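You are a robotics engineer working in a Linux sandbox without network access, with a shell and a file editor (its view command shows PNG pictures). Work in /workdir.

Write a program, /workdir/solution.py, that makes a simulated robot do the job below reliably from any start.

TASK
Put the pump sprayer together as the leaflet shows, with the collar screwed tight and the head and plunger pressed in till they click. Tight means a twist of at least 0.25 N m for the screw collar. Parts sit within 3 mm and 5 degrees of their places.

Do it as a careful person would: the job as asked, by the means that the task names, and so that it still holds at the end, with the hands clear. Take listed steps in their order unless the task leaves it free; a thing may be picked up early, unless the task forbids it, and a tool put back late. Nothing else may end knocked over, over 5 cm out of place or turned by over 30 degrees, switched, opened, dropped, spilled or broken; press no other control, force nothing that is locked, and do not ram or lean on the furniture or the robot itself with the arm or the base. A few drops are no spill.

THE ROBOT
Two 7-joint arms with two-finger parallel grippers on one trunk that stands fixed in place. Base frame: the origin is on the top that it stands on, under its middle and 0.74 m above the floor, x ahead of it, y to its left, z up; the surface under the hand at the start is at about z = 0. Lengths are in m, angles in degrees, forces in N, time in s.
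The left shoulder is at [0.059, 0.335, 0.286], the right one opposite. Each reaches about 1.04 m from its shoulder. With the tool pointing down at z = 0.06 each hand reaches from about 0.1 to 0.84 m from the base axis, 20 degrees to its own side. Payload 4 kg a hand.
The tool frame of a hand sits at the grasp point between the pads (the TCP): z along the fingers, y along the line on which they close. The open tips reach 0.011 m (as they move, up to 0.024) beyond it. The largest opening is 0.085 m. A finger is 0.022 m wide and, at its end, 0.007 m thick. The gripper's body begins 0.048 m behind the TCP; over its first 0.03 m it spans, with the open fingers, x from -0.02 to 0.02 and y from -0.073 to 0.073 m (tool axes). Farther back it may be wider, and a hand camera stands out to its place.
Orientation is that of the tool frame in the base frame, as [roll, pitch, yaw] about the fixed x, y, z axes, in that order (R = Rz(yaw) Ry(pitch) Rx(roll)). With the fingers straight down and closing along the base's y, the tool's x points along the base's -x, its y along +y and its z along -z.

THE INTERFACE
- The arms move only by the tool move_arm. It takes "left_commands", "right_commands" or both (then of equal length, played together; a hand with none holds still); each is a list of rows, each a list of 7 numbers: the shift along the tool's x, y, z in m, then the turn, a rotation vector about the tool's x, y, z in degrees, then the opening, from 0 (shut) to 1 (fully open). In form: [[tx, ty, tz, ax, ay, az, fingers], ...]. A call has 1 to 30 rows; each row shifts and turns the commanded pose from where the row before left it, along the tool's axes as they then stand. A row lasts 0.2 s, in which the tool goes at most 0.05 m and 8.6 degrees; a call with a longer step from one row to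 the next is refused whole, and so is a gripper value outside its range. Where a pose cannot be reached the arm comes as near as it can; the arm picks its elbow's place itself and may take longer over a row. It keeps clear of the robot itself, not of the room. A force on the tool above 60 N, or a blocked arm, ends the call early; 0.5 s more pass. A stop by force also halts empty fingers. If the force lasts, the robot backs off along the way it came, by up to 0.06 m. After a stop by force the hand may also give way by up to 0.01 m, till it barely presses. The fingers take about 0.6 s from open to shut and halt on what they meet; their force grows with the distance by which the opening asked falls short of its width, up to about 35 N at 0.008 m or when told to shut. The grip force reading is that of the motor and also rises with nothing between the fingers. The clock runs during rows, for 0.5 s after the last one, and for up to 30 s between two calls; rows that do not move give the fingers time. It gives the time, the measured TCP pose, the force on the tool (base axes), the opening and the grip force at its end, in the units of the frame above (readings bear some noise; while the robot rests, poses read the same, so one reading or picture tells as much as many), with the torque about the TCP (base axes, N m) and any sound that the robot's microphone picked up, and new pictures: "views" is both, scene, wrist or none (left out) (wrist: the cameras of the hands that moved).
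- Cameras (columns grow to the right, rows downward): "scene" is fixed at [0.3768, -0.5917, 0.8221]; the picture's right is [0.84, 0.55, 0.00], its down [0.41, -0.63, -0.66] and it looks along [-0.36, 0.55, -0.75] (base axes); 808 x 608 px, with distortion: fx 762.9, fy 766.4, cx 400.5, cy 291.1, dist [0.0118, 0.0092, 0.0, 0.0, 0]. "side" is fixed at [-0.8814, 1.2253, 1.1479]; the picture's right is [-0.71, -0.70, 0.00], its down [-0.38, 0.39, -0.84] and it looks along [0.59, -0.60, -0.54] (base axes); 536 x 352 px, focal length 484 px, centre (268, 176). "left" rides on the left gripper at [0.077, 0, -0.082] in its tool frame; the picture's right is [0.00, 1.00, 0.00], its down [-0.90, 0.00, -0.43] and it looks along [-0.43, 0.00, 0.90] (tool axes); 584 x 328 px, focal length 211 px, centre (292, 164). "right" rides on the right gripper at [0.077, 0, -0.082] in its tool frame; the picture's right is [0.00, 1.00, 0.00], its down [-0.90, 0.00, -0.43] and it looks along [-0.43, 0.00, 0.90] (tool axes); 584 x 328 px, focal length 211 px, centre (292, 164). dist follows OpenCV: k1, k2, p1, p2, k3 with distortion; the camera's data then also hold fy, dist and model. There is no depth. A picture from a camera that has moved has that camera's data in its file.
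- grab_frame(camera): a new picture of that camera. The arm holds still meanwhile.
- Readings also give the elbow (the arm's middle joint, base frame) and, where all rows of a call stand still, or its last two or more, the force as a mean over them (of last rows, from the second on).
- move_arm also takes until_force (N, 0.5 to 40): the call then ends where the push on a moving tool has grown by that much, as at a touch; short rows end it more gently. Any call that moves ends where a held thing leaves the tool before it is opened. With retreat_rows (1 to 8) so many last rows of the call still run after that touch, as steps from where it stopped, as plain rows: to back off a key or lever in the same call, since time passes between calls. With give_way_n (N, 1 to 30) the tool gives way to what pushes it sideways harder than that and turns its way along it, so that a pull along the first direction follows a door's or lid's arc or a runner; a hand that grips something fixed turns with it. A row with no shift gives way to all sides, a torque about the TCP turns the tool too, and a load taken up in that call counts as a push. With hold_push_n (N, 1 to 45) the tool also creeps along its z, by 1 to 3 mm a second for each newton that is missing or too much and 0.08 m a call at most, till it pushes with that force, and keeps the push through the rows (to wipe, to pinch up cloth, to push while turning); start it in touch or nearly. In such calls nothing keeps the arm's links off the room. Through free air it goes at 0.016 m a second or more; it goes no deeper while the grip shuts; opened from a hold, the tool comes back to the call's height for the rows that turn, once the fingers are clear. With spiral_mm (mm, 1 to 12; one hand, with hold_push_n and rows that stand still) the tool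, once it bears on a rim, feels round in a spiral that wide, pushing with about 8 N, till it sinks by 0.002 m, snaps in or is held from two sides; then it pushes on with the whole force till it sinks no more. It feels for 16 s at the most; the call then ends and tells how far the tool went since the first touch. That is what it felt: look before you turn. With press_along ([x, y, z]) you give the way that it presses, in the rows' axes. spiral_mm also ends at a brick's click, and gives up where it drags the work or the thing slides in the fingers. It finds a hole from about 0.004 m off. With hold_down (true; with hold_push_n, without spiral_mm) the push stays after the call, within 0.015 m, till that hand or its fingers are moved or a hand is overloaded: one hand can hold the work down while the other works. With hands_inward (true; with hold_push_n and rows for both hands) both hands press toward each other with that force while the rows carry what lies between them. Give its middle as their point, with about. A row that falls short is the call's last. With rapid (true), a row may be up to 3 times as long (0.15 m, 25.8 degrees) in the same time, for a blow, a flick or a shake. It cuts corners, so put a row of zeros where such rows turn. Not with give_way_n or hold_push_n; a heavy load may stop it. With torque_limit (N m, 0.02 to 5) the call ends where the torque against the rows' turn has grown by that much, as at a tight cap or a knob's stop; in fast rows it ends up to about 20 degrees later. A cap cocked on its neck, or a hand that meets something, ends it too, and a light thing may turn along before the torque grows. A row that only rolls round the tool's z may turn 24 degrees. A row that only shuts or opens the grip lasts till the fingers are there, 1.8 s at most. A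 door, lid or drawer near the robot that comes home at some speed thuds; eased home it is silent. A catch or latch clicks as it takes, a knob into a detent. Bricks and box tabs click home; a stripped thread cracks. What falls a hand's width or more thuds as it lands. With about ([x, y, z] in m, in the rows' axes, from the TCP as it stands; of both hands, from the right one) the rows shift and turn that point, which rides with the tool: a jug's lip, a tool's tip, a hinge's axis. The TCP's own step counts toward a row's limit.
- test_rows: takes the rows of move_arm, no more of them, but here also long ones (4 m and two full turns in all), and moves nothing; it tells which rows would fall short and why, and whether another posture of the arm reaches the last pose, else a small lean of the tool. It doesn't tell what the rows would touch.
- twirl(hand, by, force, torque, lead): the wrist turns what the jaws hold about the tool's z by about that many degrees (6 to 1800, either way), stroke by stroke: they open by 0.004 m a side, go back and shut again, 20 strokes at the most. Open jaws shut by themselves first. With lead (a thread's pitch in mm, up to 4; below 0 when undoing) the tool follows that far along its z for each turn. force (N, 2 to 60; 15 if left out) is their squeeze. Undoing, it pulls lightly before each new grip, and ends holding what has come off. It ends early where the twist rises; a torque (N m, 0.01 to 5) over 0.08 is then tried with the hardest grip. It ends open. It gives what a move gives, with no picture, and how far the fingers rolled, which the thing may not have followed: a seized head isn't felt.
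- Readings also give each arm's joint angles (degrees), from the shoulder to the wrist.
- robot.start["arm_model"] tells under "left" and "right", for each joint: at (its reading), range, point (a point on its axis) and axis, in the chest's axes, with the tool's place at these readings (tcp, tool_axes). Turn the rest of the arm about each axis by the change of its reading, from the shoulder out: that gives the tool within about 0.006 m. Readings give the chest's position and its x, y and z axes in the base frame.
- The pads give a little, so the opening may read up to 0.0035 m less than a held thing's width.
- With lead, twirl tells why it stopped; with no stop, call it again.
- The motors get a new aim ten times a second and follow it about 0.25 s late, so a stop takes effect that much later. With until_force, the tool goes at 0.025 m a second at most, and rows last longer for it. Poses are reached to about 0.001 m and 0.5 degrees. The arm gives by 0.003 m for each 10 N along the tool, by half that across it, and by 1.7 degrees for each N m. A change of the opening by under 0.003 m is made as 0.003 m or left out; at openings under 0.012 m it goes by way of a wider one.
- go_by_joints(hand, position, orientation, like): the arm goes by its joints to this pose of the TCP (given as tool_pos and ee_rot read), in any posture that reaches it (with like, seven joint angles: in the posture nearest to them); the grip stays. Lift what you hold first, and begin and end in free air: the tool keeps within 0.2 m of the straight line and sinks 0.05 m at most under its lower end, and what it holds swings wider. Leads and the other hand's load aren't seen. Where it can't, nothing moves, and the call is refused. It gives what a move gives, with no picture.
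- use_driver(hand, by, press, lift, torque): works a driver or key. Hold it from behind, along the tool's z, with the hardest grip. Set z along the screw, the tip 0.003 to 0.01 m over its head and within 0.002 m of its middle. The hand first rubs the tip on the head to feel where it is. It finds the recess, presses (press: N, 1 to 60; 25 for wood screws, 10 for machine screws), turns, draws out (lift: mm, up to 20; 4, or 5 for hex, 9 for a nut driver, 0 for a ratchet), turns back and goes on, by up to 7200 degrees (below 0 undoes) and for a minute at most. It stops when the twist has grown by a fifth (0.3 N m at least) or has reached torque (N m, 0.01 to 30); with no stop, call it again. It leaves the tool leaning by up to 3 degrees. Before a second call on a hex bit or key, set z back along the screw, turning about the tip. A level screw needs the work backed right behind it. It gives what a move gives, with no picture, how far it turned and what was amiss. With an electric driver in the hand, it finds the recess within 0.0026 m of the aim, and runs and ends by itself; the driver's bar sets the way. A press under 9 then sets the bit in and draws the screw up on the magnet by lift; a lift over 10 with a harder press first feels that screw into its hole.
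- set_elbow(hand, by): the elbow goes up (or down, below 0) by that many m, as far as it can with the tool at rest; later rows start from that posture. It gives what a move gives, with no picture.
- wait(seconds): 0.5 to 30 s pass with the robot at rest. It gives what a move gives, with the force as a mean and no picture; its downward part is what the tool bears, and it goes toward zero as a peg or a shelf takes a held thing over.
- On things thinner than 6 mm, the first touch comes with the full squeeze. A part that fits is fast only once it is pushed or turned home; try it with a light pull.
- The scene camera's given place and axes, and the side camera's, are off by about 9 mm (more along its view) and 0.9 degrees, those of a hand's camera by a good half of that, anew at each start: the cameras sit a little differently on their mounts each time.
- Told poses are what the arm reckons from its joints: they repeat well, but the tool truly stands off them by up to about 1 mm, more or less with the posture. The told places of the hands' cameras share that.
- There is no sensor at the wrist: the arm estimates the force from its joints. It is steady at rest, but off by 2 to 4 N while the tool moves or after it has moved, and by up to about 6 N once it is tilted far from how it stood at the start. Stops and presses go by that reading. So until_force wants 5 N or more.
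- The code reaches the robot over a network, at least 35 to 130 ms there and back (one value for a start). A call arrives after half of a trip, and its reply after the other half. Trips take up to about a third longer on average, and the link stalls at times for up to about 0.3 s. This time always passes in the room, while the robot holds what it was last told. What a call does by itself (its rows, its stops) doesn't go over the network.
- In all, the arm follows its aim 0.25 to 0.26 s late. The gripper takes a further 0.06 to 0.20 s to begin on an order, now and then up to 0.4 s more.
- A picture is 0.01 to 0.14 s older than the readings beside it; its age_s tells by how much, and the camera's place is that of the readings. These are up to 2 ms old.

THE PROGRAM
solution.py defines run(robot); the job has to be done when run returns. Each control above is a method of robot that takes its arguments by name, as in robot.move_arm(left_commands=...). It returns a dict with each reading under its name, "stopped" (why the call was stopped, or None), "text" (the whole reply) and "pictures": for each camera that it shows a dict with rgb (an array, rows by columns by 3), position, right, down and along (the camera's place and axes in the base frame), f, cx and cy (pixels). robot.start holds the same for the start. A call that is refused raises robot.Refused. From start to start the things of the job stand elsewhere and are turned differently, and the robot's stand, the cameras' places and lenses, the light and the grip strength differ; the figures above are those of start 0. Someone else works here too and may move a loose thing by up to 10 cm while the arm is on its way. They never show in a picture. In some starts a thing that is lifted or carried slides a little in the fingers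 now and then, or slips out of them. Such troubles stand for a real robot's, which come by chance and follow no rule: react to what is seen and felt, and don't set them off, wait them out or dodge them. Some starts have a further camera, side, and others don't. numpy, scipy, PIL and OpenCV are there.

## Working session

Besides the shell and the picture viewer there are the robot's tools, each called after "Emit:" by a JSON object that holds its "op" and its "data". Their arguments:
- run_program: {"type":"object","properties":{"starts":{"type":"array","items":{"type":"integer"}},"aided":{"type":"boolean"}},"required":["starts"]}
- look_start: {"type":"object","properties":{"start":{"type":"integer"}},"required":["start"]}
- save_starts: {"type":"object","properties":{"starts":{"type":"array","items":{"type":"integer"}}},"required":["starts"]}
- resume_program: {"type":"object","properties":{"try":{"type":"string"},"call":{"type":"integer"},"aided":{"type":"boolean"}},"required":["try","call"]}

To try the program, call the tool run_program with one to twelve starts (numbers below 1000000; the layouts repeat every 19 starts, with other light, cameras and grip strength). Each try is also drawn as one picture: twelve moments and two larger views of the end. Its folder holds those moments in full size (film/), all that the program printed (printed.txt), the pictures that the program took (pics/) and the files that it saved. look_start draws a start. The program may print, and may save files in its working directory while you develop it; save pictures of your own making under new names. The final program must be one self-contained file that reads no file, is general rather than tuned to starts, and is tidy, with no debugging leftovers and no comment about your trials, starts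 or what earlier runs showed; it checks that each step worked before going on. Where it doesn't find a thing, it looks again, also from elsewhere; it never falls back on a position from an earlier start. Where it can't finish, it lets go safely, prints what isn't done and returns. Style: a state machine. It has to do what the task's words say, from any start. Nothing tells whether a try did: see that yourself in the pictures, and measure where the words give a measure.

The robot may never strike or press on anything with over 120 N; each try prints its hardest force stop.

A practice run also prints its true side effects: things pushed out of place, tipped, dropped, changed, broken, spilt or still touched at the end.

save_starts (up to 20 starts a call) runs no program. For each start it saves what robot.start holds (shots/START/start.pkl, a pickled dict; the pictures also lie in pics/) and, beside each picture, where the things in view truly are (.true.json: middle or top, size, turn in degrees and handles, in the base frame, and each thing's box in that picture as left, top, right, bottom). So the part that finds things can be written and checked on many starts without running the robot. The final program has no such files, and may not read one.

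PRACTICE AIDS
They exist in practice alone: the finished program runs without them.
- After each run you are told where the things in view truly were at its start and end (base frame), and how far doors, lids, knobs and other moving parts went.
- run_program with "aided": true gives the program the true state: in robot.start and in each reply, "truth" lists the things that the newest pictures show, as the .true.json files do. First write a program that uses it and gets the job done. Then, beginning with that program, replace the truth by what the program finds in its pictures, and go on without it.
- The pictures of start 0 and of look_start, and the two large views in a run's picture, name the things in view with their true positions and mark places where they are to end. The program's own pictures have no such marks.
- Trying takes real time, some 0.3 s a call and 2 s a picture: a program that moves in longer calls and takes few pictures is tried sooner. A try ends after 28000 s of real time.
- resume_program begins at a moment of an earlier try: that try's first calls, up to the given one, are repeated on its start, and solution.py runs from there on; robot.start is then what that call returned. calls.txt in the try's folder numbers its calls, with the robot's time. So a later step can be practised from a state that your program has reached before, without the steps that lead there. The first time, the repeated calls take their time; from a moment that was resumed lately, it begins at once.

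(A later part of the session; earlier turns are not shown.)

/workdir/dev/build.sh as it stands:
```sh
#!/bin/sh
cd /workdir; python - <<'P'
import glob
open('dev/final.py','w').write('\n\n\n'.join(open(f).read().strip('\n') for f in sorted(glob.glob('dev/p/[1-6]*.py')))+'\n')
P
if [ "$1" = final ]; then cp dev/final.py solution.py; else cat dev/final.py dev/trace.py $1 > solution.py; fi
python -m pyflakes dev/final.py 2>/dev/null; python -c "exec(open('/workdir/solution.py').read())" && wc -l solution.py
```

Emit:
{"op": "run_program", "data": {"starts": [800,801,802,803,804,805,806,807,808,809,810,811]}}

```text
start 800: the program ran to its end; ended at 590 s after 176 calls; force stops 0; side effects: none; picture: runs/074_start800/film.png
truly, at the start (base frame, m): neck seal middle [0.111, 0.189, 0.006], turned -61.0 degrees; pump barrel middle [0.23, 0.27, 0.092], turned -90.0 degrees; screw collar middle [0.132, -0.137, 0.011], turned -85.0 degrees; sprayer head middle [0.25, -0.248, 0.025], turned -90.0 degrees; pump plunger middle [0.23, 0.21, 0.099], turned -90.0 degrees; sprayer leaflet middle [0.483, -0.043, 0.133], turned -74.0 degrees; sprayer bottle middle [0.21, 0.0, 0.069], turned -90.0 degrees
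truly, at the end (base frame, m): neck seal middle [0.21, -0.001, 0.127], turned -69.0 degrees; pump barrel middle [0.21, -0.001, 0.095], turned -89.0 degrees; screw collar middle [0.21, 0.0, 0.13], turned -94.0 degrees; sprayer head middle [0.21, 0.001, 0.157], turned -91.0 degrees; pump plunger middle [0.21, -0.001, 0.142], turned -122.0 degrees; glass polish tub middle [0.58, 0.52, 0.045], turned -72.0 degrees
The sprayer is assembled.

start 801: the program ran to its end; ended at 584 s after 176 calls; force stops 0; side effects: none; picture: runs/074_start801/film.png
truly, at the start (base frame, m): neck seal middle [0.215, 0.111, 0.006], turned -83.0 degrees; pump barrel middle [0.23, 0.27, 0.092], turned -90.0 degrees; screw collar middle [0.162, -0.128, 0.011], turned -128.0 degrees; sprayer head middle [0.25, -0.248, 0.025], turned -90.0 degrees; pump plunger middle [0.23, 0.21, 0.099], turned -90.0 degrees; sprayer leaflet middle [0.472, -0.028, 0.133], turned -99.0 degrees; sprayer bottle middle [0.21, 0.0, 0.069], turned -90.0 degrees; glass polish tub middle [0.58, 0.52, 0.045], turned -72.0 degrees
truly, at the end (base frame, m): neck seal middle [0.209, 0.0, 0.127], turned -84.0 degrees; pump barrel middle [0.209, -0.001, 0.095], turned -89.0 degrees; screw collar middle [0.21, 0.0, 0.13], turned -125.0 degrees; sprayer head middle [0.209, 0.001, 0.157], turned -90.0 degrees; pump plunger middle [0.209, -0.001, 0.142], turned -120.0 degrees; glass polish tub middle [0.58, 0.52, 0.045], turned -72.0 degrees
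The sprayer is assembled.

start 802: the program ran to its end; ended at 610 s after 188 calls; force stops 0; side effects: none; picture: runs/074_start802/film.png
truly, at the start (base frame, m): neck seal middle [0.162, 0.144, 0.006], turned -112.0 degrees; pump barrel middle [0.23, 0.27, 0.092], turned -90.0 degrees; screw collar middle [0.011, -0.11, 0.011], turned -68.0 degrees; sprayer head middle [0.25, -0.248, 0.025], turned -90.0 degrees; pump plunger middle [0.23, 0.21, 0.099], turned -90.0 degrees; sprayer leaflet middle [0.501, -0.122, 0.133], turned -81.0 degrees; sprayer bottle middle [0.21, 0.0, 0.069], turned -90.0 degrees; glass polish tub middle [0.58, 0.52, 0.045], turned -72.0 degrees
truly, at the end (base frame, m): neck seal middle [0.21, -0.001, 0.127], turned -120.0 degrees; pump barrel middle [0.21, -0.002, 0.095], turned -89.0 degrees; screw collar middle [0.21, 0.0, 0.13], turned -46.0 degrees; sprayer head middle [0.21, 0.0, 0.157], turned -90.0 degrees; pump plunger middle [0.21, -0.002, 0.142], turned -120.0 degrees; glass polish tub middle [0.58, 0.52, 0.045], turned -72.0 degrees
aim (head): it has slid in the fingers
aim (head): it has slid in the fingers
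The sprayer is assembled.

start 803: the program ran to its end; ended at 591 s after 175 calls; force stops 0; side effects: none; picture: runs/074_start803/film.png
truly, at the start (base frame, m): neck seal middle [0.032, 0.084, 0.006], turned -73.0 degrees; pump barrel middle [0.23, 0.27, 0.092], turned -90.0 degrees; screw collar middle [0.072, -0.177, 0.011], turned -78.0 degrees; sprayer head middle [0.25, -0.248, 0.025], turned -90.0 degrees; pump plunger middle [0.23, 0.21, 0.099], turned -90.0 degrees; sprayer leaflet middle [0.443, 0.076, 0.133], turned -91.0 degrees; sprayer bottle middle [0.21, 0.0, 0.069], turned -90.0 degrees; glass polish tub middle [0.58, 0.52, 0.045], turned -72.0 degrees
truly, at the end (base frame, m): neck seal middle [0.21, 0.0, 0.127], turned -98.0 degrees; pump barrel middle [0.21, -0.001, 0.095], turned -82.0 degrees; screw collar middle [0.21, 0.0, 0.13], turned -63.0 degrees; sprayer head middle [0.21, 0.001, 0.157], turned -90.0 degrees; pump plunger middle [0.21, -0.001, 0.142], turned -120.0 degrees; glass polish tub middle [0.58, 0.52, 0.045], turned -72.0 degrees
The sprayer is assembled.

start 804: the program ran to its end; ended at 587 s after 174 calls; force stops 0; side effects: none; picture: runs/074_start804/film.png
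truly, at the start (base frame, m): neck seal middle [0.095, 0.065, 0.006], turned -108.0 degrees; pump barrel middle [0.23, 0.27, 0.092], turned -90.0 degrees; screw collar middle [0.103, -0.151, 0.011], turned -61.0 degrees; sprayer head middle [0.25, -0.248, 0.025], turned -90.0 degrees; pump plunger middle [0.23, 0.21, 0.099], turned -90.0 degrees; sprayer leaflet middle [0.447, 0.098, 0.133], turned -98.0 degrees; sprayer bottle middle [0.21, 0.0, 0.069], turned -90.0 degrees
truly, at the end (base frame, m): pump barrel middle [0.211, 0.001, 0.095], turned -86.0 degrees; screw collar middle [0.21, 0.0, 0.13], turned -50.0 degrees; sprayer head middle [0.211, 0.003, 0.157], turned -90.0 degrees; pump plunger middle [0.211, 0.001, 0.142], turned -121.0 degrees; glass polish tub middle [0.58, 0.52, 0.045], turned -72.0 degrees
The sprayer is assembled.

start 805: the program ran to its end; ended at 583 s after 173 calls; force stops 0; side effects: none; picture: runs/074_start805/film.png
truly, at the start (base frame, m): neck seal middle [0.212, 0.108, 0.006], turned -67.0 degrees; pump barrel middle [0.23, 0.27, 0.092], turned -90.0 degrees; screw collar middle [0.013, -0.108, 0.011], turned -66.0 degrees; sprayer head middle [0.25, -0.248, 0.025], turned -90.0 degrees; pump plunger middle [0.23, 0.21, 0.099], turned -90.0 degrees; sprayer leaflet middle [0.481, 0.056, 0.133], turned -101.0 degrees; sprayer bottle middle [0.21, 0.0, 0.069], turned -90.0 degrees
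truly, at the end (base frame, m): neck seal middle [0.21, -0.001, 0.127], turned -77.0 degrees; pump barrel middle [0.21, -0.002, 0.095], turned -85.0 degrees; screw collar middle [0.21, 0.0, 0.13], turned -43.0 degrees; sprayer head middle [0.21, 0.001, 0.157], turned -90.0 degrees; pump plunger middle [0.21, -0.002, 0.142], turned -120.0 degrees; glass polish tub middle [0.58, 0.52, 0.045], turned -72.0 degrees
The sprayer is assembled.

start 806: the program ran to its end; ended at 587 s after 176 calls; force stops 0; side effects: none; picture: runs/074_start806/film.png
truly, at the start (base frame, m): neck seal middle [0.081, 0.244, 0.006], turned -93.0 degrees; pump barrel middle [0.23, 0.27, 0.092], turned -90.0 degrees; screw collar middle [0.089, -0.197, 0.011], turned -69.0 degrees; sprayer head middle [0.25, -0.248, 0.025], turned -90.0 degrees; pump plunger middle [0.23, 0.21, 0.099], turned -90.0 degrees; sprayer leaflet middle [0.467, -0.084, 0.133], turned -70.0 degrees; glass polish tub middle [0.58, 0.52, 0.045], turned -72.0 degrees; sprayer bottle middle [0.21, 0.0, 0.069], turned -90.0 degrees
truly, at the end (base frame, m): neck seal middle [0.21, 0.001, 0.127], turned -100.0 degrees; pump barrel middle [0.21, 0.001, 0.095], turned -88.0 degrees; screw collar middle [0.21, 0.0, 0.13], turned -47.0 degrees; sprayer head middle [0.209, 0.003, 0.157], turned -90.0 degrees; pump plunger middle [0.21, 0.001, 0.142], turned -119.0 degrees; glass polish tub middle [0.58, 0.52, 0.045], turned -72.0 degrees
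The sprayer is assembled.

start 807: the program ran to its end; ended at 577 s after 173 calls; force stops 0; side effects: none; picture: runs/074_start807/film.png
truly, at the start (base frame, m): neck seal middle [0.145, 0.13, 0.006], turned -110.0 degrees; pump barrel middle [0.23, 0.17, 0.092], turned -90.0 degrees; screw collar middle [0.036, -0.176, 0.011], turned -91.0 degrees; sprayer head middle [0.25, -0.348, 0.025], turned -90.0 degrees; pump plunger middle [0.23, 0.11, 0.099], turned -90.0 degrees; sprayer leaflet middle [0.503, -0.011, 0.133], turned -98.0 degrees; sprayer bottle middle [0.21, -0.1, 0.069], turned -90.0 degrees; glass polish tub middle [0.58, 0.42, 0.045], turned -72.0 degrees
truly, at the end (base frame, m): neck seal middle [0.21, -0.1, 0.127], turned -140.0 degrees; pump barrel middle [0.211, -0.1, 0.095], turned -87.0 degrees; screw collar middle [0.21, -0.1, 0.13], turned -74.0 degrees; sprayer head middle [0.211, -0.098, 0.157], turned -90.0 degrees; pump plunger middle [0.211, -0.1, 0.142], turned -100.0 degrees
The sprayer is assembled.

start 808: the program ran to its end; ended at 596 s after 183 calls; force stops 0; side effects: none; picture: runs/074_start808/film.png
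truly, at the start (base frame, m): neck seal middle [0.139, 0.11, 0.006], turned -58.0 degrees; pump barrel middle [0.23, 0.27, 0.092], turned -90.0 degrees; screw collar middle [0.11, -0.227, 0.011], turned -52.0 degrees; sprayer head middle [0.25, -0.248, 0.025], turned -90.0 degrees; pump plunger middle [0.23, 0.21, 0.099], turned -90.0 degrees; sprayer leaflet middle [0.531, 0.068, 0.133], turned -90.0 degrees; glass polish tub middle [0.58, 0.52, 0.045], turned -72.0 degrees; sprayer bottle middle [0.21, 0.0, 0.069], turned -90.0 degrees
truly, at the end (base frame, m): neck seal middle [0.211, 0.0, 0.127], turned -64.0 degrees; pump barrel middle [0.211, -0.001, 0.095], turned -89.0 degrees; screw collar middle [0.21, 0.0, 0.13], turned -37.0 degrees; sprayer head middle [0.211, 0.001, 0.156], turned -90.0 degrees; pump plunger middle [0.211, -0.001, 0.142], turned -121.0 degrees; glass polish tub middle [0.58, 0.52, 0.045], turned -72.0 degrees
take (seal): it is not where it was last seen
The sprayer is assembled.

start 809: the program ran to its end; ended at 638 s after 188 calls; force stops 0; side effects: none; picture: runs/074_start809/film.png
truly, at the start (base frame, m): neck seal middle [0.168, 0.168, 0.006], turned -108.0 degrees; pump barrel middle [0.23, 0.27, 0.092], turned -90.0 degrees; screw collar middle [0.129, -0.101, 0.011], turned -94.0 degrees; sprayer head middle [0.25, -0.248, 0.025], turned -90.0 degrees; pump plunger middle [0.23, 0.21, 0.099], turned -90.0 degrees; sprayer leaflet middle [0.404, -0.103, 0.133], turned -90.0 degrees; sprayer bottle middle [0.21, 0.0, 0.069], turned -90.0 degrees; glass polish tub middle [0.58, 0.52, 0.045], turned -72.0 degrees
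truly, at the end (base frame, m): neck seal middle [0.211, 0.0, 0.127], turned -122.0 degrees; pump barrel middle [0.211, 0.0, 0.095], turned -89.0 degrees; screw collar middle [0.21, 0.0, 0.13], turned -98.0 degrees; sprayer head middle [0.211, 0.002, 0.157], turned -90.0 degrees; pump plunger middle [0.211, 0.0, 0.142], turned -120.0 degrees; glass polish tub middle [0.58, 0.52, 0.045], turned -72.0 degrees
The sprayer is assembled.

start 810: the program ran to its end; ended at 594 s after 177 calls; force stops 0; side effects: none; picture: runs/074_start810/film.png
truly, at the start (base frame, m): neck seal middle [0.054, 0.111, 0.006], turned -81.0 degrees; pump barrel middle [0.23, 0.27, 0.092], turned -90.0 degrees; screw collar middle [0.034, -0.103, 0.011], turned -82.0 degrees; sprayer head middle [0.25, -0.248, 0.025], turned -90.0 degrees; pump plunger middle [0.23, 0.21, 0.099], turned -90.0 degrees; sprayer leaflet middle [0.452, -0.031, 0.133], turned -74.0 degrees; sprayer bottle middle [0.21, 0.0, 0.069], turned -90.0 degrees
truly, at the end (base frame, m): neck seal middle [0.21, 0.0, 0.127], turned -104.0 degrees; pump barrel middle [0.209, 0.001, 0.095], turned -85.0 degrees; screw collar middle [0.21, 0.0, 0.13], turned -66.0 degrees; sprayer head middle [0.209, 0.003, 0.157], turned -90.0 degrees; pump plunger middle [0.209, 0.001, 0.142], turned -120.0 degrees; glass polish tub middle [0.58, 0.52, 0.045], turned -72.0 degrees
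The sprayer is assembled.

start 811: the program ran to its end; ended at 585 s after 176 calls; force stops 0; side effects: none; picture: runs/074_start811/film.png
truly, at the start (base frame, m): neck seal middle [0.115, 0.158, 0.006], turned -56.0 degrees; pump barrel middle [0.23, 0.27, 0.092], turned -90.0 degrees; screw collar middle [0.167, -0.179, 0.011], turned -122.0 degrees; sprayer head middle [0.25, -0.248, 0.025], turned -90.0 degrees; pump plunger middle [0.23, 0.21, 0.099], turned -90.0 degrees; sprayer leaflet middle [0.482, 0.116, 0.133], turned -72.0 degrees; sprayer bottle middle [0.21, 0.0, 0.069], turned -90.0 degrees; glass polish tub middle [0.58, 0.52, 0.045], turned -72.0 degrees
truly, at the end (base frame, m): neck seal middle [0.21, 0.0, 0.127], turned -61.0 degrees; pump barrel middle [0.21, -0.001, 0.095], turned -83.0 degrees; screw collar middle [0.21, 0.0, 0.13], turned -127.0 degrees; sprayer head middle [0.21, 0.001, 0.156], turned -90.0 degrees; pump plunger middle [0.21, -0.001, 0.142], turned -120.0 degrees
The sprayer is assembled.
```

```bash
cd /workdir; export OMP_NUM_THREADS=1; python dev/extras.py 074; cat dev/p/40_shapes.py dev/p/45_vision.py dev/p/50_finding.py
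```

```text
074_start800 F27 -T ['he:snap', 'pl:snap'] co:tighten
074_start801 F26 -T ['he:snap', 'pl:snap'] co:tighten
074_start802 F23 -T ['he:snap', 'pl:snap'] co:tighten he:aim! he:recover he:aim! he:recover
074_start803 F26 -T ['he:snap', 'pl:snap'] co:tighten
074_start804 F30 -T ['he:snap', 'pl:snap'] co:tighten
074_start805 F26 -T ['he:snap', 'pl:snap'] co:tighten
074_start806 F26 -T ['he:snap', 'pl:snap'] co:tighten
074_start807 F28 -T ['he:snap', 'pl:snap'] co:tighten
074_start808 F30 -T ['he:snap', 'pl:snap'] se:take! se:recover se:search co:tighten
074_start809 F29 -T ['he:snap', 'pl:snap'] se:coax co:tighten
074_start810 F29 -T ['he:snap', 'pl:snap'] co:tighten
074_start811 F31 -T ['he:snap', 'pl:snap'] co:tighten


# ---------------------------------------------------------------- what things look like

EDGE_SPACING = 0.002


def circle(radius, height, spacing):
    """Points round a level circle, and the tangents there."""
    angles = np.linspace(0, 2 * np.pi, max(12, round(2 * np.pi * radius / spacing)), endpoint=False)
    outward = np.c_[np.cos(angles), np.sin(angles), 0 * angles]
    return radius * outward + height * UP, np.cross(UP, outward)


def segment(start, end, spacing):
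    """Points along a straight line, and the tangents there."""
    count = min(60, max(1, round(np.linalg.norm(end - start) / spacing)))
    return start + np.outer((np.arange(count) + 0.5) / count, end - start), np.tile(unit(end - start), (count, 1))


def crossing(start, way, low, high):
    """The shares of their way at which rays enter and leave the space between two planes."""
    way = np.where(np.abs(way) < 1e-9, 1e-9, way)
    return np.sort([(low - start) / way, (high - start) / way], axis=0)


class Body:
    """A simple solid of one colour. With rounded edges it is a smaller core grown by that rounding."""

    def __init__(self, colour, rounding, pose):
        self.colour, self.rounding, self.pose = colour, rounding, pose

    def contour(self, eye):
        """Points on the edges that the body shows to an eye, and the tangents there."""
        points, tangents = map(np.vstack, zip(*self.edges(eye)))
        if not self.rounding:
            seen = ~self.hides(points, eye, -2e-4)
            return points[seen], tangents[seen]
        outward = unit(np.cross(tangents, eye - points))
        outward *= np.sign(((points - points.mean(0)) * outward).sum(1, keepdims=True))
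        outermost = (points * outward).sum(1) > (outward @ points.T).max(1) - 1e-4
        return (points + self.rounding * outward)[outermost], tangents[outermost]


class Drum(Body):
    """A cylinder about its own z axis, hollow if it has a bore."""

    def __init__(self, colour, radius, top, bottom, bore=0.0, rounding=0.0, pose=frame()):
        super().__init__(colour, rounding, pose)
        self.radius, self.top, self.bottom, self.bore = radius - rounding, top - rounding, bottom + rounding, bore

    def edges(self, eye):
        near, far = sorted((self.top, self.bottom), key=lambda height: abs(eye[2] - height))
        curves = [circle(self.radius, height, EDGE_SPACING) for height in (near, far)]
        if self.bore:
            curves.append(circle(self.bore, near, EDGE_SPACING))
        if math.hypot(*eye[:2]) > 1.5 * self.radius:
            spread = math.degrees(math.acos(self.radius / math.hypot(*eye[:2])))
            for side in (-1, 1):
                ends = moved(turn("z", bearing(eye) + side * spread), [(self.radius, 0, near), (self.radius, 0, far)])
                curves.append(segment(*ends, 2 * EDGE_SPACING))
        return curves

    def skin(self):
        ends = [((self.radius + self.bore) / 2, height) for height in (self.top, self.bottom)]
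        walls = [(self.radius, height) for height in np.linspace(self.top, self.bottom, 4)[1:3]]
        return np.vstack([circle(radius, height, 0.008)[0] for radius, height in ends + walls])

    def hides(self, points, eye, margin):
        way = eye - points
        a, b = (way[:, :2] ** 2).sum(1) + 1e-12, (points[:, :2] * way[:, :2]).sum(1)

        def within(radius):
            root = np.sqrt(np.maximum(b ** 2 - a * ((points[:, :2] ** 2).sum(1) - radius ** 2), 0))
            return (-b - root) / a, (-b + root) / a

        level = crossing(points[:, 2], way[:, 2], self.bottom - margin, self.top + margin)
        wall, hole = within(self.radius + margin), within(self.bore and self.bore - margin)
        enter, leave = np.maximum(np.maximum(level[0], wall[0]), 0), np.minimum(np.minimum(level[1], wall[1]), 1)
        return (enter < leave) & ((enter < hole[0]) | (leave > hole[1]))


class Block(Body):
    """A box between two corners."""

    def __init__(self, colour, low, high, rounding=0.0, pose=frame()):
        super().__init__(colour, rounding, pose)
        self.low, self.high = np.add(low, rounding), np.subtract(high, rounding)

    def edges(self, eye):
        return [segment(np.array(corner), np.where(np.arange(3) == axis, self.high, corner), EDGE_SPACING)
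                for corner in itertools.product(*zip(self.low, self.high)) for axis in range(3)
                if corner[axis] == self.low[axis] and self.high[axis] - self.low[axis] > 0.005]

    def skin(self):
        ticks = (0, 0.06, 0.35, 0.65, 0.94, 1)
        shares = [share for share in itertools.product(ticks, repeat=3) if share.count(0) + share.count(1) == 1]
        return self.low + np.array(shares) * (self.high - self.low)

    def hides(self, points, eye, margin):
        enter, leave = crossing(points, eye - points, self.low - margin, self.high + margin)
        return np.maximum(enter.max(1), 0) < np.minimum(leave.min(1), 1)


class Plate(Block):
    """A thin box, whose colour shows only on its top, round what stands on it."""

    def skin(self):
        (x0, y0, _), (x1, y1, _) = self.low + 0.005, self.high - 0.005
        corners = np.array([(x, y, self.high[2]) for x, y in ((x0, y0), (x1, y0), (x1, y1), (x0, y1), (x0, y0))])
        return np.vstack([segment(start, end, 0.015)[0] for start, end in zip(corners, corners[1:])])


RACK_TOP = (Plate("wood", (-0.04, -0.028, 0.128), (0.098, 0.028, 0.131)),)
SHAPES = {
    "leaflet": (Block("white", (0, -0.212, 0), (0.003, 0.212, 0.305), pose=turn("y", 30)),),
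    "rack": (Block("wood", (-0.046, -0.033, 0), (0.102, 0.033, 0.129)),),
    "nest": (Plate("wood", (-0.07, -0.07, -0.129), (0.07, 0.07, -0.121)),),
    "bottle": (Drum("white", 0.0203, 0, -0.024, bore=0.0155), Drum("white", 0.0462, -0.022, -0.124, rounding=0.027)),
    "seal": (Drum("red", 0.0202, 0, -0.003, bore=0.0131), Drum("red", 0.015, -0.003, -0.012, bore=0.0131)),
    "barrel": (Drum("grey", 0.0115, 0, -0.0365, bore=0.0091), Drum("grey", 0.0198, -0.0362, -0.0384),
               Drum("grey", 0.0126, -0.038, -0.102), Drum("grey", 0.003, -0.102, -0.157)),
    "collar": (Drum("dark", 0.0261, 0, -0.0216, bore=0.021), Drum("dark", 0.022, -0.0001, -0.003, bore=0.0129)),
    "head": (Drum("green", 0.0189, 0, -0.029, bore=0.0119),
             Block("green", (-0.0916, -0.0107, -0.02), (-0.017, 0.0107, -0.0038), rounding=0.006),
             Block("dark", (-0.0573, -0.0067, -0.0069), (-0.0268, 0.0067, 0.0002), rounding=0.003),
             Drum("green", 0.0056, 0.072, 0.016, pose=LANCE), Drum("yellow", 0.0075, 0.0848, 0.0717, pose=LANCE)),
    "plunger": (Drum("yellow", 0.0169, 0, -0.0187, rounding=0.004), Drum("dark", 0.0137, -0.018, -0.0263),
                Drum("grey", 0.0042, -0.026, -0.107), Drum("red", 0.0084, -0.1058, -0.1146, rounding=0.001)),
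}


def finger_blocks(width):
    """The fingers and their linkage in the tool frame, a little oversize."""
    tip = fingertip(width)
    return [Block("dark", low, high, pose=turn("z", side)) for side in (0, 180) for low, high in (
        ((-0.013, width / 2 - 0.0005, tip - 0.045), (0.013, width / 2 + 0.011, tip + 0.002)),
        ((-0.018, width / 2 + 0.006, -0.09), (0.018, width / 2 + 0.026, tip - 0.02)),
        ((-0.022, width / 2 + 0.002, -0.09), (0.022, width / 2 + 0.036, tip - 0.042)))]


# ---------------------------------------------------------------- seeing

EDGE_ERROR = 0.15       # pixels by which a whole outline may be off
FEWEST_POINTS = 25


def ramp(values, zero, one):
    return np.clip((values - zero) / (one - zero), 0, 1)


def colour_maps(rgb):
    """For each colour's name, how well each pixel fits it, from 0 to 1."""
    red, green, blue = np.log(cv2.GaussianBlur(rgb, (0, 0), 0.7) + 8).transpose(2, 0, 1)
    hue, chroma = np.degrees(np.arctan2(green - blue, red - green)), np.hypot(green - blue, red - green)
    light = rgb.mean(2) / np.median(rgb[:len(rgb) * 2 // 3].mean(2))
    plain = ramp(chroma, 0.2, 0.12)

    def tinted(middle, spread, least):
        return ramp(np.abs(hue - middle), spread + 6, spread) * ramp(chroma, least - 0.1, least)

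    burnt = tinted(75, 20, 0.15) * ramp(rgb[..., 0] / rgb.max(), 0.94, 0.98)    # overexposed wood or yellow
    return {"red": tinted(4, 20, 0.4), "green": tinted(118, 18, 0.3),
            "yellow": np.maximum(tinted(82, 15, 0.4), burnt), "wood": np.maximum(tinted(54, 14, 0.25), burnt),
            "white": plain * ramp(light, 0.95, 1.25),
            "grey": plain * ramp(light, 0.2, 0.35) * ramp(light, 1.65, 1.4),
            "dark": ramp(chroma, 0.3, 0.2) * ramp(light, 0.95, 0.75)}


class Camera:
    """A hand camera's place on the tool, and the gains that make the brightest things in a picture white."""

    def __init__(self, picture, tool):
        axes = Rotation.from_matrix(np.array([picture[name] for name in ("right", "down", "along")]).T)
        self.mount = self.told_mount = np.linalg.inv(tool) @ frame(picture["position"], axes.as_matrix())
        pixels = picture["rgb"].reshape(-1, 3)
        white = pixels[pixels.min(1) >= np.percentile(pixels.min(1), 95)].mean(0)
        self.gains = white.mean() / white


class View:
    """One picture of a hand camera, taken with the tool at a known pose."""

    def __init__(self, picture, camera, tool, width):
        rgb = np.minimum(picture["rgb"] * camera.gains, 255 * camera.gains.min()).astype(np.float32)
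        self.camera, self.tool = camera, tool
        self.focal, self.middle = picture["f"], np.array([picture["cx"], picture["cy"]]) - 0.5
        self.size = np.array(rgb.shape[1::-1])
        self.fingers = [(block, tool) for block in finger_blocks(width)]
        self.colours = colour_maps(rgb)
        smooth = cv2.GaussianBlur(np.sqrt(rgb + 4), (0, 0), 0.7)
        self.slopes = [cv2.Scharr(smooth, -1, dx, 1 - dx, scale=1 / 32) for dx in (1, 0)]
        across = [((self.slopes[0] * math.cos(a) + self.slopes[1] * math.sin(a)) ** 2).sum(2)
                  for a in np.arange(8) * np.pi / 8]
        self.edges = np.array([ramp(np.sqrt(across[k]) - np.sqrt(across[k - 4]), 0.05, 0.5) for k in range(8)])

    @property
    def eye(self):
        return moved(self.tool, self.camera.mount[:3, 3])

    def project(self, points):
        local = moved(np.linalg.inv(self.tool @ self.camera.mount), points)
        return self.focal * local[..., :2] / np.maximum(local[..., 2:], 0.01) + self.middle

    def lookup(self, image, pixels, *layer):
        """The image's values at the nearest pixels; 0 outside the picture."""
        whole = np.rint(pixels).astype(int)
        inside = np.clip(whole, 0, self.size - 1)
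        return image[(*layer, inside[..., 1], inside[..., 0])] * (whole == inside).all(-1)

    def shows(self, points, bodies=()):
        """Which points lie in the picture and behind neither the fingers nor the given (body, pose) pairs."""
        pixels = self.project(points)
        seen = ((pixels > 2) & (pixels < self.size - 3)).all(1)
        for body, pose in (*self.fingers, *bodies) if seen.any() else ():
            local = moved(np.linalg.inv(pose @ body.pose), np.vstack([points, self.eye]))
            seen &= ~body.hides(local[:-1], local[-1], 0.8 * body.rounding + 2e-4)
        return seen

    def veil(self, bodies):
        """Weights for the pixels, low where they may show the fingers or one of the given (body, pose) pairs."""
        weights = np.ones(self.size[::-1], np.float32)
        for body, pose in (*self.fingers, *bodies):
            edge = body.contour(moved(np.linalg.inv(pose @ body.pose), self.eye))[0]
            if len(edge) and body.colour != "wood":
                outline = cv2.convexHull(np.rint(self.project(moved(pose @ body.pose, edge))).astype(np.int32))
                cv2.fillConvexPoly(weights, outline, 0.3)
        return weights

    def contrast(self, pixels, normals):
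        """How sharply the colour changes along the normals, at pixels that need not be whole."""
        slopes = [cv2.remap(slope, pixels.astype(np.float32), None, cv2.INTER_CUBIC) for slope in self.slopes]
        return np.linalg.norm(slopes[0] * normals[..., :1] + slopes[1] * normals[..., 1:], axis=-1)


class Outline:
    """The edges and coloured spots that a thing at a pose should show in a view, in the thing's frame."""

    def __init__(self, view, shape, pose, covers=()):
        self.view, self.pose = view, pose
        points, tangents, self.spots, whole = [], [], [], 0
        for body in shape:
            others = [(other, pose) for other in shape if other is not body] + list(covers)
            eye = moved(np.linalg.inv(pose @ body.pose), view.eye)
            (edge, along), skin = body.contour(eye), body.skin()
            skin = skin[~body.hides(skin, eye, -2e-4)]
            edge_seen, skin_seen = np.split(view.shows(moved(pose @ body.pose, np.r_[edge, skin]), others), [len(edge)])
            points.append(moved(body.pose, edge[edge_seen]))
            tangents.append(along[edge_seen] @ body.pose[:3, :3].T)
            self.spots.append((body.colour, moved(body.pose, skin[skin_seen])))
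            whole += len(edge)
        self.points = np.vstack(points)
        self.share = len(self.points) / whole
        here, ahead = (view.project(moved(pose, self.points + step * np.vstack(tangents))) for step in (0, 1e-4))
        self.normals = unit((ahead - here)[:, ::-1] * (1, -1) + 1e-12)
        self.targets = self.weights = None

    def scores(self, poses):
        """How well the picture bears the thing out, from 0 to 1, at each of many poses near this one."""
        view, spots = self.view, sum(len(points) for _, points in self.spots)
        scores = np.zeros(len(poses))
        if len(self.points) < FEWEST_POINTS or spots < 6:
            return scores
        colour = sum(view.lookup(view.colours[name], view.project(moved(poses, points))).sum(1)
                     for name, points in self.spots) / spots
        hopeful = colour > 0.25
        layers = np.rint(np.arctan2(self.normals[:, 1], self.normals[:, 0]) / (np.pi / 8)).astype(int) % 8
        edges = view.lookup(view.edges, view.project(moved(poses[hopeful], self.points)), layers)
        scores[hopeful] = colour[hopeful] * edges.mean(1)
        return scores

    def snap(self, reach):
        """Pairs each point with the sharpest edge within so many pixels of it."""
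        offsets = np.arange(-reach - 0.25, reach + 0.3, 0.25)
        pixels = self.view.project(moved(self.pose, self.points))
        profile = self.view.contrast(pixels[:, None] + offsets[:, None] * self.normals[:, None], self.normals[:, None])
        inner = profile[:, 1:-1]
        peaks = inner * ((inner > profile[:, :-2]) & (inner >= profile[:, 2:]))
        best = (peaks * np.exp(-(offsets[1:-1] / reach) ** 2)).argmax(1)
        self.targets = pixels + offsets[1:-1][best, None] * self.normals
        self.weights = ramp(peaks[np.arange(len(best)), best], 0.1, 0.6)
        return self

    def errors(self, pose, slack=0.7):
        """Weighted misses of the paired points; those beyond the slack, in pixels, count for less and less."""
        misses = ((self.view.project(moved(pose, self.points)) - self.targets) * self.normals).sum(1)
        eased = np.sign(misses) * slack * np.sqrt(np.log1p((misses / slack) ** 2))
        return eased * self.weights / (EDGE_ERROR * math.sqrt(len(misses)))


def solve(errors, leeway, start):
    """The likeliest changes, given the errors that they leave and how large each may be expected to be."""
    leeway, changes = np.asarray(leeway, float), np.array(start, float)
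    free = leeway > 0

    def residuals(shares):
        changes[free] = shares * leeway[free]
        return np.r_[errors(changes), shares]

    residuals(least_squares(residuals, changes[free] / leeway[free], method="lm", xtol=1e-4).x)
    return changes


def refine(views, shape, pose, about, leeway, covers=(), start=None):
    """Fits a thing's pose to the edges in the views.

    The leeway tells how far it may be from the given pose, as shifts and turns in the frame about.
    The search begins at the pose start, if there is one.
    """
    relative = np.linalg.inv(about) @ pose
    twist = np.zeros(6) if start is None else twist_of(np.linalg.inv(about) @ start @ np.linalg.inv(relative))
    for reach in (3.0, 2.0, 1.5):
        outlines = [Outline(view, shape, about @ twisted(twist) @ relative, covers) for view in views]
        outlines = [outline.snap(reach) for outline in outlines if len(outline.points) >= FEWEST_POINTS]
        if outlines:
            twist = solve(lambda each: np.concatenate([o.errors(about @ twisted(each) @ relative) for o in outlines]),
                          leeway, twist)
    return about @ twisted(twist) @ relative


def score(views, shape, pose, covers=()):
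    return scan(views, shape, pose, frame(), frame()[None], covers)[0]


def grid(*spans):
    """Poses on a grid; each span is the twist's index, how far it goes either way and its step."""
    ticks = [[0.0]] * 6
    for index, reach, step in spans:
        ticks[index] = np.arange(-round(reach / step), round(reach / step) + 1) * step
    return twisted(np.stack(np.meshgrid(*ticks), -1).reshape(-1, 6))


def scan(views, shape, pose, about, moves, covers=()):
    """The best of many moves of a thing, made in the frame about, as (score, pose)."""
    poses = about @ moves @ (np.linalg.inv(about) @ pose)
    scores = np.mean([Outline(view, shape, pose, covers).scores(poses) for view in views], axis=0)
    return scores.max(), poses[scores.argmax()]


def follow(views, shape, pose, about, stages, leeway, covers=()):
    """Scans the stages' moves one after another and then fits the edges; gives (score, pose)."""
    start = pose
    for moves in stages:
        start = scan(views, shape, start, about, moves, covers)[1]
    pose = refine(views, shape, pose, about, leeway, covers, start)
    return score(views, shape, pose, covers), pose


def highest(options):
    return max(options, key=lambda option: option[0], default=(0.0, None))


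def best_few(options, count, least=0.0):
    """The poses of the best among (score, pose) pairs."""
    return [pose for fit, pose in sorted(options, key=lambda option: -option[0])[:count] if fit > least]


# ---------------------------------------------------------------- finding things

SEEN = 0.3              # the score from which a thing counts as seen
SURE = 0.55             # the score at which a search ends early
DOUBT = 0.04            # how much better a slide or a tilt has to fit the picture to be believed
LANDMARKS = ("bottle", *(part.name for part in STEPS))
CELL = 0.04
CELLS = np.stack(np.meshgrid(np.arange(-0.08, 0.62, CELL), np.arange(-0.6, 0.62, CELL), [0.0]), -1).reshape(-1, 3)


def cells_near(pose, radius):
    return CELLS[np.linalg.norm(CELLS[:, :2] - pose[:2, 3], axis=1) < radius]


def has_heading(name, pose):
    """Whether a thing at this pose looks different once it is turned about the vertical."""
    return name == "head" or abs(pose[2, 2]) < 0.99


def level_moves(view, name, pose, reach):
    step = 1.3 * np.linalg.norm(pose[:3, 3] - view.eye) / view.focal
    return grid((0, reach, step), (1, reach, step), (5, 10 * has_heading(name, pose), 2.5))


def locate(view, name, pose, reach, covers):
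    """A thing within reach of where it is expected, at the same height; gives (score, pose)."""
    leeway = (0.02, 0.02, 0, 0, 0, 10 * has_heading(name, pose))
    moves = level_moves(view, name, pose, reach)
    return follow([view], SHAPES[name], pose, frame(pose[:3, 3]), [moves], leeway, covers)


def colour_matches(view, shape, stance, covers, cells):
    """For the cells where a thing's colours stand out best from what is round it, the pose at which they do."""
    veil = view.veil(covers)
    colours = {body.colour: view.colours[body.colour] * veil for body in shape}
    skins = [moved(stance @ body.pose, body.skin()) for body in shape]
    around = (np.vstack(skins)[:, None] + circle(0.012, 0, 0.01)[0]).reshape(-1, 3)
    for body in shape:
        local = moved(np.linalg.inv(stance @ body.pose), np.vstack([around - 0.2 * UP, 100 * UP]))
        around = around[~body.hides(local[:-1], local[-1], 0.005 + body.rounding)]

    def tint(colour, poses, points, count):
        sample = points[np.linspace(0, len(points) - 1, count).astype(int)]
        return view.lookup(colours[colour], view.project(moved(poses, sample))).mean(1)

    found, moves = [], grid((0, 0.016, 0.008), (1, 0.016, 0.008), (5, 180, 7.5))
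    for poses in (frame(cell) @ moves for cell in cells):
        own = np.mean([tint(body.colour, poses, skin, 7) for body, skin in zip(shape, skins)], axis=0)
        scores = own * (1 - tint(shape[0].colour, poses, around, 20)) ** 2
        found.append((scores.max(), poses[scores.argmax()] @ stance))
    return best_few(found, 10)


def candidates(view, name, stance, covers, cells):
    """The likeliest places of a thing in these cells of the table, given how it would stand or lie at the origin."""
    shape = SHAPES[name]
    points = (cells[:, None] + (grid((0, 0.018, 0.0045), (1, 0.018, 0.0045)) @ stance)[:, :3, 3]).reshape(-1, 3)
    tint = view.lookup(view.colours[shape[0].colour], view.project(points))
    tint[tint > 0] *= view.shows(points[tint > 0] + 0.005 * UP, covers)
    cells = cells[tint.reshape(len(cells), -1).mean(1) > 0.02]
    turning = has_heading(name, stance)
    poses = colour_matches(view, shape, stance, covers, cells) if turning else [frame(at) @ stance for at in cells]
    found = [scan([view], shape, pose, frame(pose[:3, 3]), level_moves(view, name, pose, CELL / 2), covers)
             for pose in poses]
    return [locate(view, name, pose, 0.006, covers)[1] for pose in best_few(found, 4, SEEN / 2)]


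def search(views, name, height, covers, cells=CELLS):
    """An upright thing with its top at this height, judged by the two views that show it best; gives (score, pose)."""
    found = []
    for view in views:
        for pose in candidates(view, name, shift(z=height), covers, cells):
            fits = sorted(locate(other, name, pose, 0.003, covers)[0] for other in views)
            found.append((np.mean(fits[-2:]), pose))
        if highest(found)[0] > SURE:
            break
    return highest(found)


def evidence(views, shape, pose, covers):
    """A thing's score in all the views together; it stays low for one that would be mostly hidden."""
    outlines = [Outline(view, shape, pose, covers) for view in views]
    weights = np.array([outline.share ** 2 for outline in outlines])
    return weights @ [outline.scores(pose[None])[0] for outline in outlines] / (weights.sum() + 0.1)


def find_loose(views, part, table, cells, enough):
    """A part that stands, lies or leans in these cells; gives (score, pose) as soon as a score is enough."""
    shape, covers, found = SHAPES[part.name], table.covers(part.name), []
    for stance in part.rests:
        level = (0.003, 0.003, 0, 0, 0, 3 * has_heading(part.name, stance))
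        rough = [(evidence(views, shape, pose, covers), pose)
                 for view in views for pose in candidates(view, part.name, stance, covers, cells)]
        for pose in best_few(rough, 2):
            pose = refine(views, shape, pose, frame(middle_of(part, pose)), level, covers)
            found.append((evidence(views, shape, pose, covers) + DOUBT, pose))
        if highest(found)[0] > enough:
            return highest(found)
    stages = [grid(*[(axis, 0.01, 0.002) for axis in (0, 1, 2)]), grid(*[(axis, 12, 3) for axis in (3, 4, 5)])]
    for pose in best_few(found, 3):
        if part in (SEAL, COLLAR) and clearance(table.solids(part), pose, np.array(part.balls)) > 0.01:
            continue    # with nothing to lean on, a ring lies flat
        for _ in range(2):
            pose = follow(views, shape, pose, frame(middle_of(part, pose)), stages, [0.01] * 3 + [10] * 3, covers)[1]
        found.append((evidence(views, shape, pose, covers), pose))
    return highest(found)


def find_leaflet(views):
    """The leaflet, by the step from the table to the white sheet at its lower corners; gives (score, pose)."""
    sheet = SHAPES["leaflet"][0]
    half = sheet.high[1]

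    def fits(poses, margin):
        pairs = [((0, y, margin), (0, y, -margin)) for y in np.linspace(-0.19, 0.19, 12)]
        pairs += [((0, side * (half - margin), z), (0, side * (half + margin), z))
                  for side in (-1, 1) for z in (0.03, 0.07, 0.11, 0.15)]
        inside, outside = (moved(poses @ sheet.pose, points) for points in zip(*pairs))
        steps = [view.lookup(view.colours["white"], view.project(inside))
                 * (1 - view.lookup(view.colours["white"], view.project(outside))) for view in views]
        return np.sort(np.mean(steps, axis=2), axis=0)[-4:].mean(0)     # the views that show it best

    pose = shift(x=0.4)
    for step, spans in ((0.012, (0.24, 0.3, 45)), (0.004, (0.02, 0.04, 6))):
        poses = pose @ grid((0, spans[0], step), (1, spans[1], step), (5, spans[2], 250 * step))
        scores = fits(poses, 1.2 * step)
        pose = poses[scores.argmax()]
    return scores.max(), pose


def find_heading(views, shape, point, headings, covers):
    """How a fixture is turned about a known point of it; gives (score, pose)."""
    turns = [frame(point) @ turn("z", heading) for heading in headings]
    pose = highest((score(views, shape, each, covers), each) for each in turns)[1]
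    pose = refine(views, shape, pose, pose, (0, 0, 0, 0, 0, 3), covers)
    return np.mean(sorted(score([view], shape, pose, covers) for view in views)[-3:]), pose


def calibrate(views, table, names):
    """Fits the camera's place on the tool together with the places of the named things; gives the latter."""
    camera, poses = views[0].camera, [table[name] for name in names]
    leeway = np.ravel([(0.003, 0.003, 0.007, 0.35, 0.35, 0.35)]
                      + [(0.02, 0.02, 0, 0, 0, 3 * (name == "head")) for name in names])
    changes = np.zeros(len(leeway))

    def adopt(values):
        mount, *moves = twisted(values.reshape(-1, 6))
        camera.mount = camera.told_mount @ mount
        return [pose @ move for pose, move in zip(poses, moves)]

    for reach in (0.024, 0.004):
        outlines, places = [], adopt(changes)
        for view, (index, name) in itertools.product(views, enumerate(names)):
            fit, pose = locate(view, name, places[index], reach, table.covers(name))
            if fit > SEEN:
                outlines.append((index, Outline(view, SHAPES[name], pose, table.covers(name)).snap(1.5)))
        if len(outlines) < len(views) - 1:
            raise Setback("too little was recognised to calibrate the camera")

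        def errors(values, slack):
            trial = adopt(values)
            return np.concatenate([outline.errors(trial[index], slack) for index, outline in outlines])

        for slack in (4.0, 0.7):
            changes = solve(lambda values: errors(values, slack), leeway, changes)
    return dict(zip(names, adopt(changes)))


def track(view, part, grip):
    """Where a held part sits after any slide between the fingers, as (score, pose in the tool frame)."""
    shape, held = SHAPES[part.name], view.tool @ grip
    about = view.tool @ frame((grip @ part.handle.pose)[:3, 3])
    if part is HEAD:    # its long arms show every turn plainly
        found, turns, leeway = [], grid((4, 16, 0.4), (5, 14, 0.5)), (0.003, 5e-4, 0.01, 0.5, 8, 8)
    else:
        fit, still = follow([view], shape, held, about, [], (4e-4, 3e-4, 3e-4, 0.3, 0.3, 0))
        found, turns, leeway = [(fit + DOUBT, still)], grid((3, 9, 0.4), (4, 16, 0.4)), (0.003, 5e-4, 0.01, 1.5, 1.5, 0)
    shifts, drops = grid((0, 0.015, 7e-4), (2, 0.03, 7e-4)), grid((2, 0.03, 5e-4))
    fit, pose = highest(found + [follow([view], shape, held, about, stages, leeway)
                                 for stages in ((shifts, turns), (turns, shifts), (drops, turns))])
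    return fit, np.linalg.inv(view.tool) @ pose


def sighting(views, part, seat, covers):
    """How a part sits on the bottle, given its pose if it were home; gives (score, pose)."""
    shape, spin = SHAPES[part.name], 3.0 * (part is HEAD)
    rise = (part.gates[0] - part.seat) / 2
    heights = shift(z=rise) @ grid((0, 0.003, 0.001), (1, 0.003, 0.001), (2, rise + 0.008, 7e-4), (5, 2 * spin, 2))
    pose = scan(views, shape, seat, seat, heights, covers)[1]
    tilts, shifts = grid((3, 20, 2), (4, 20, 2), (2, 0.004, 0.001)), grid(*[(axis, 0.004, 7e-4) for axis in range(3)])
    fit, level = follow(views, shape, pose, pose, [], (0.003, 0.003, 0.003, 1, 1, spin), covers)
    cocked = follow(views, shape, pose, pose, [tilts, shifts], (0.003, 0.003, 0.003, 8, 8, spin), covers)
    return highest([(fit + DOUBT, level), cocked])
```

View /workdir/runs/074_start804/film.png

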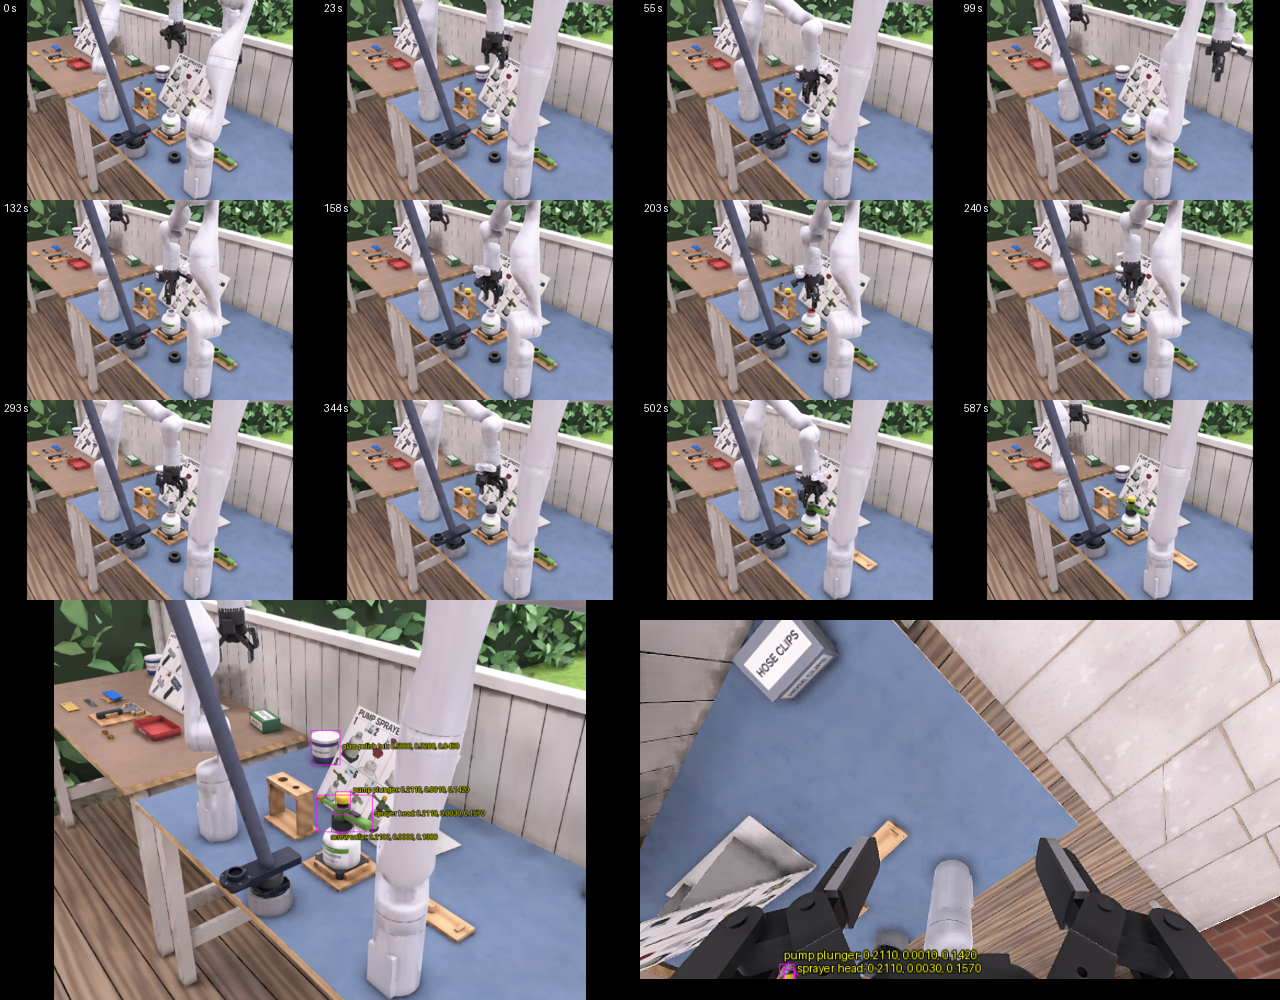

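```bash
cd /workdir; dev/build.sh final; awk 'length>120{print FILENAME": "FNR}' solution.py; python - <<'E'
import ast,re,collections
s=open('solution.py').read();t=ast.parse(s)
names=set()
for n in ast.walk(t):
    if isinstance(n,(ast.FunctionDef,ast.ClassDef)):names.add(n.name)
    if isinstance(n,ast.Assign):
        for x in n.targets:
            for y in ast.walk(x):
                if isinstance(y,ast.Name):names.add(y.id)
                if isinstance(y,ast.Attribute):names.add(y.attr)
print([n for n in names if len(re.findall(r'\b'+n+r'\b',s))<2])
for n in ast.walk(t):
    if isinstance(n,ast.FunctionDef):
        used={y.id for y in ast.walk(n) if isinstance(y,ast.Name)}
        u=[a.arg for a in n.args.args if a.arg not in used and a.arg!='self']
        if u:print(n.name,u)
E
grep -n "open(\|pickle\|truth\|import \|print(" solution.py; grep -n "#" solution.py | grep -v -- "-----" | cut -c1-170 | sed 's/  */ /g'; md5sum solution.py
```

```text
1781 solution.py
[]
edges ['eye']
6:import collections
7:import heapq
8:import itertools
9:import math
10:from dataclasses import dataclass
12:import cv2
13:import numpy as np
14:from scipy.optimize import least_squares
15:from scipy.spatial.transform import Rotation
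1310:                print(f"{state.__name__} ({self.part.name}): {setback}")
1316:        print(f"Not done: {left}." if left else "The sprayer is assembled.")
1538:            print(f"approach ({part.name}): the {part.host} is not as it was left")
1571:        print(f"lift ({self.part.name}): it is caught")
1609:            print("aim (seal): it has shifted in the fingers")
230: pose: np.ndarray # its middle in the part's frame, with z along its axis
232: bite: float # how far the fingertips reach past its middle
233: leans: range = range(-70, 71, 5) # of the tool against its axis
235: play: float = 0.022 # between it and the open fingers
256: host: str # the thing on whose axis it goes
257: handle: Handle # by which it is put in
258: spares: tuple # handles by which it can be moved when it has fallen
259: stored: float # the height of the top face where it waits
260: lift: float # how far it has to rise to come free
261: gates: tuple # heights of the top face over the neck at which an edge has to find a hole
262: seat: float # the height of the top face over the neck when it is in place
263: push: float # the force that takes it home
264: balls: tuple # its shape, as rows of x, y, z and radius
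265: rests: tuple # the ways to rest on the table, the handiest first
267: spins: range = range(0, 360, 20) # the angles about its axis at which it may go in
294: spins=range(0, 360, 90)) # at other angles to the head, the two bind
316:COLLAR_TIGHT = 0.012 # the collar's top over the neck once it is screwed down
317:THREAD_PITCH = 3.0 # mm
318:TIGHTENING = 0.4 # N m
460:OPEN_AIR = np.array([0.25, 0.0, 0.38]) # high over the middle of the table
520: tips = clearance(self.things, poses, fingers) - 0.0015 # they may come close to what lies below them
852:EDGE_ERROR = 0.15 # pixels by which a whole outline may be off
870: burnt = tinted(75, 20, 0.15) * ramp(rgb[..., 0] / rgb.max(), 0.94, 0.98) # overexposed wood or yellow
1068:SEEN = 0.3 # the score from which a thing counts as seen
1069:SURE = 0.55 # the score at which a search ends early
1070:DOUBT = 0.04 # how much better a slide or a tilt has to fit the picture to be believed
1167: continue # with nothing to lean on, a ring lies flat
1186: return np.sort(np.mean(steps, axis=2), axis=0)[-4:].mean(0) # the views that show it best
1238: if part is HEAD: # its long arms show every turn plainly
1266:RACK_LEVEL = [(Block("wood", (-1, -1, 0), (1, 1, 0.129)), frame())] # hides what hangs inside the rack
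1267:BARREL_HOLE = shift(x=0.06) # in the rack, from the plunger's hole
1268:PATIENCE = 70 # the effort spent on one part, in states and costs of setbacks, before the work is given up
1269:REMEDIES = 2 # how often something is tried again before the part is taken afresh
1270:SEATED = 0.0025 # how far a part may stand above its seat
1271:LEVEL = 4.0 # how far it may be tilted there
1289: self.necks = {} # the bottle's pose as each arm reckons it
1290: self.stores = {} # where the parts waited at first
1291: self.close_views = [] # of the bottle by the arm at work, since it was last touched
1292: self.done = 0 # how many parts are in place
1293: self.fast = set() # the parts that have clicked home or are screwed tight
1294: self.handle = SEAL.handle # where the part is taken,
1295: self.grasp = frame() # with the tool at this pose in its frame
1296: self.blocked = [] # the arms and tool poses with which a part could not be taken
1297: self.taken = self.grip = None # the held part in the tool's frame: as it was taken, and as last seen
1298: self.gripped = 0.0 # the fingers' opening as it was taken
1299: self.target = None # the part's pose with its top face at the height of the neck
1300: self.remedies = 0 # tried since the part was last taken or let go
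1622: self.target[:2, 3] = self.table["bottle"][:2, 3] # once over the barrel, it has to meet the thread
1660: elif part.clicks: # it sticks by now, so a pull on it would lift the bottle
1708: height = self.arm.pose[2, 3] - lever * slope - 0.001 # the pads and the nest give by so much
eccf862732f95db2f8b0aa7d3ab3e04c  solution.py
```

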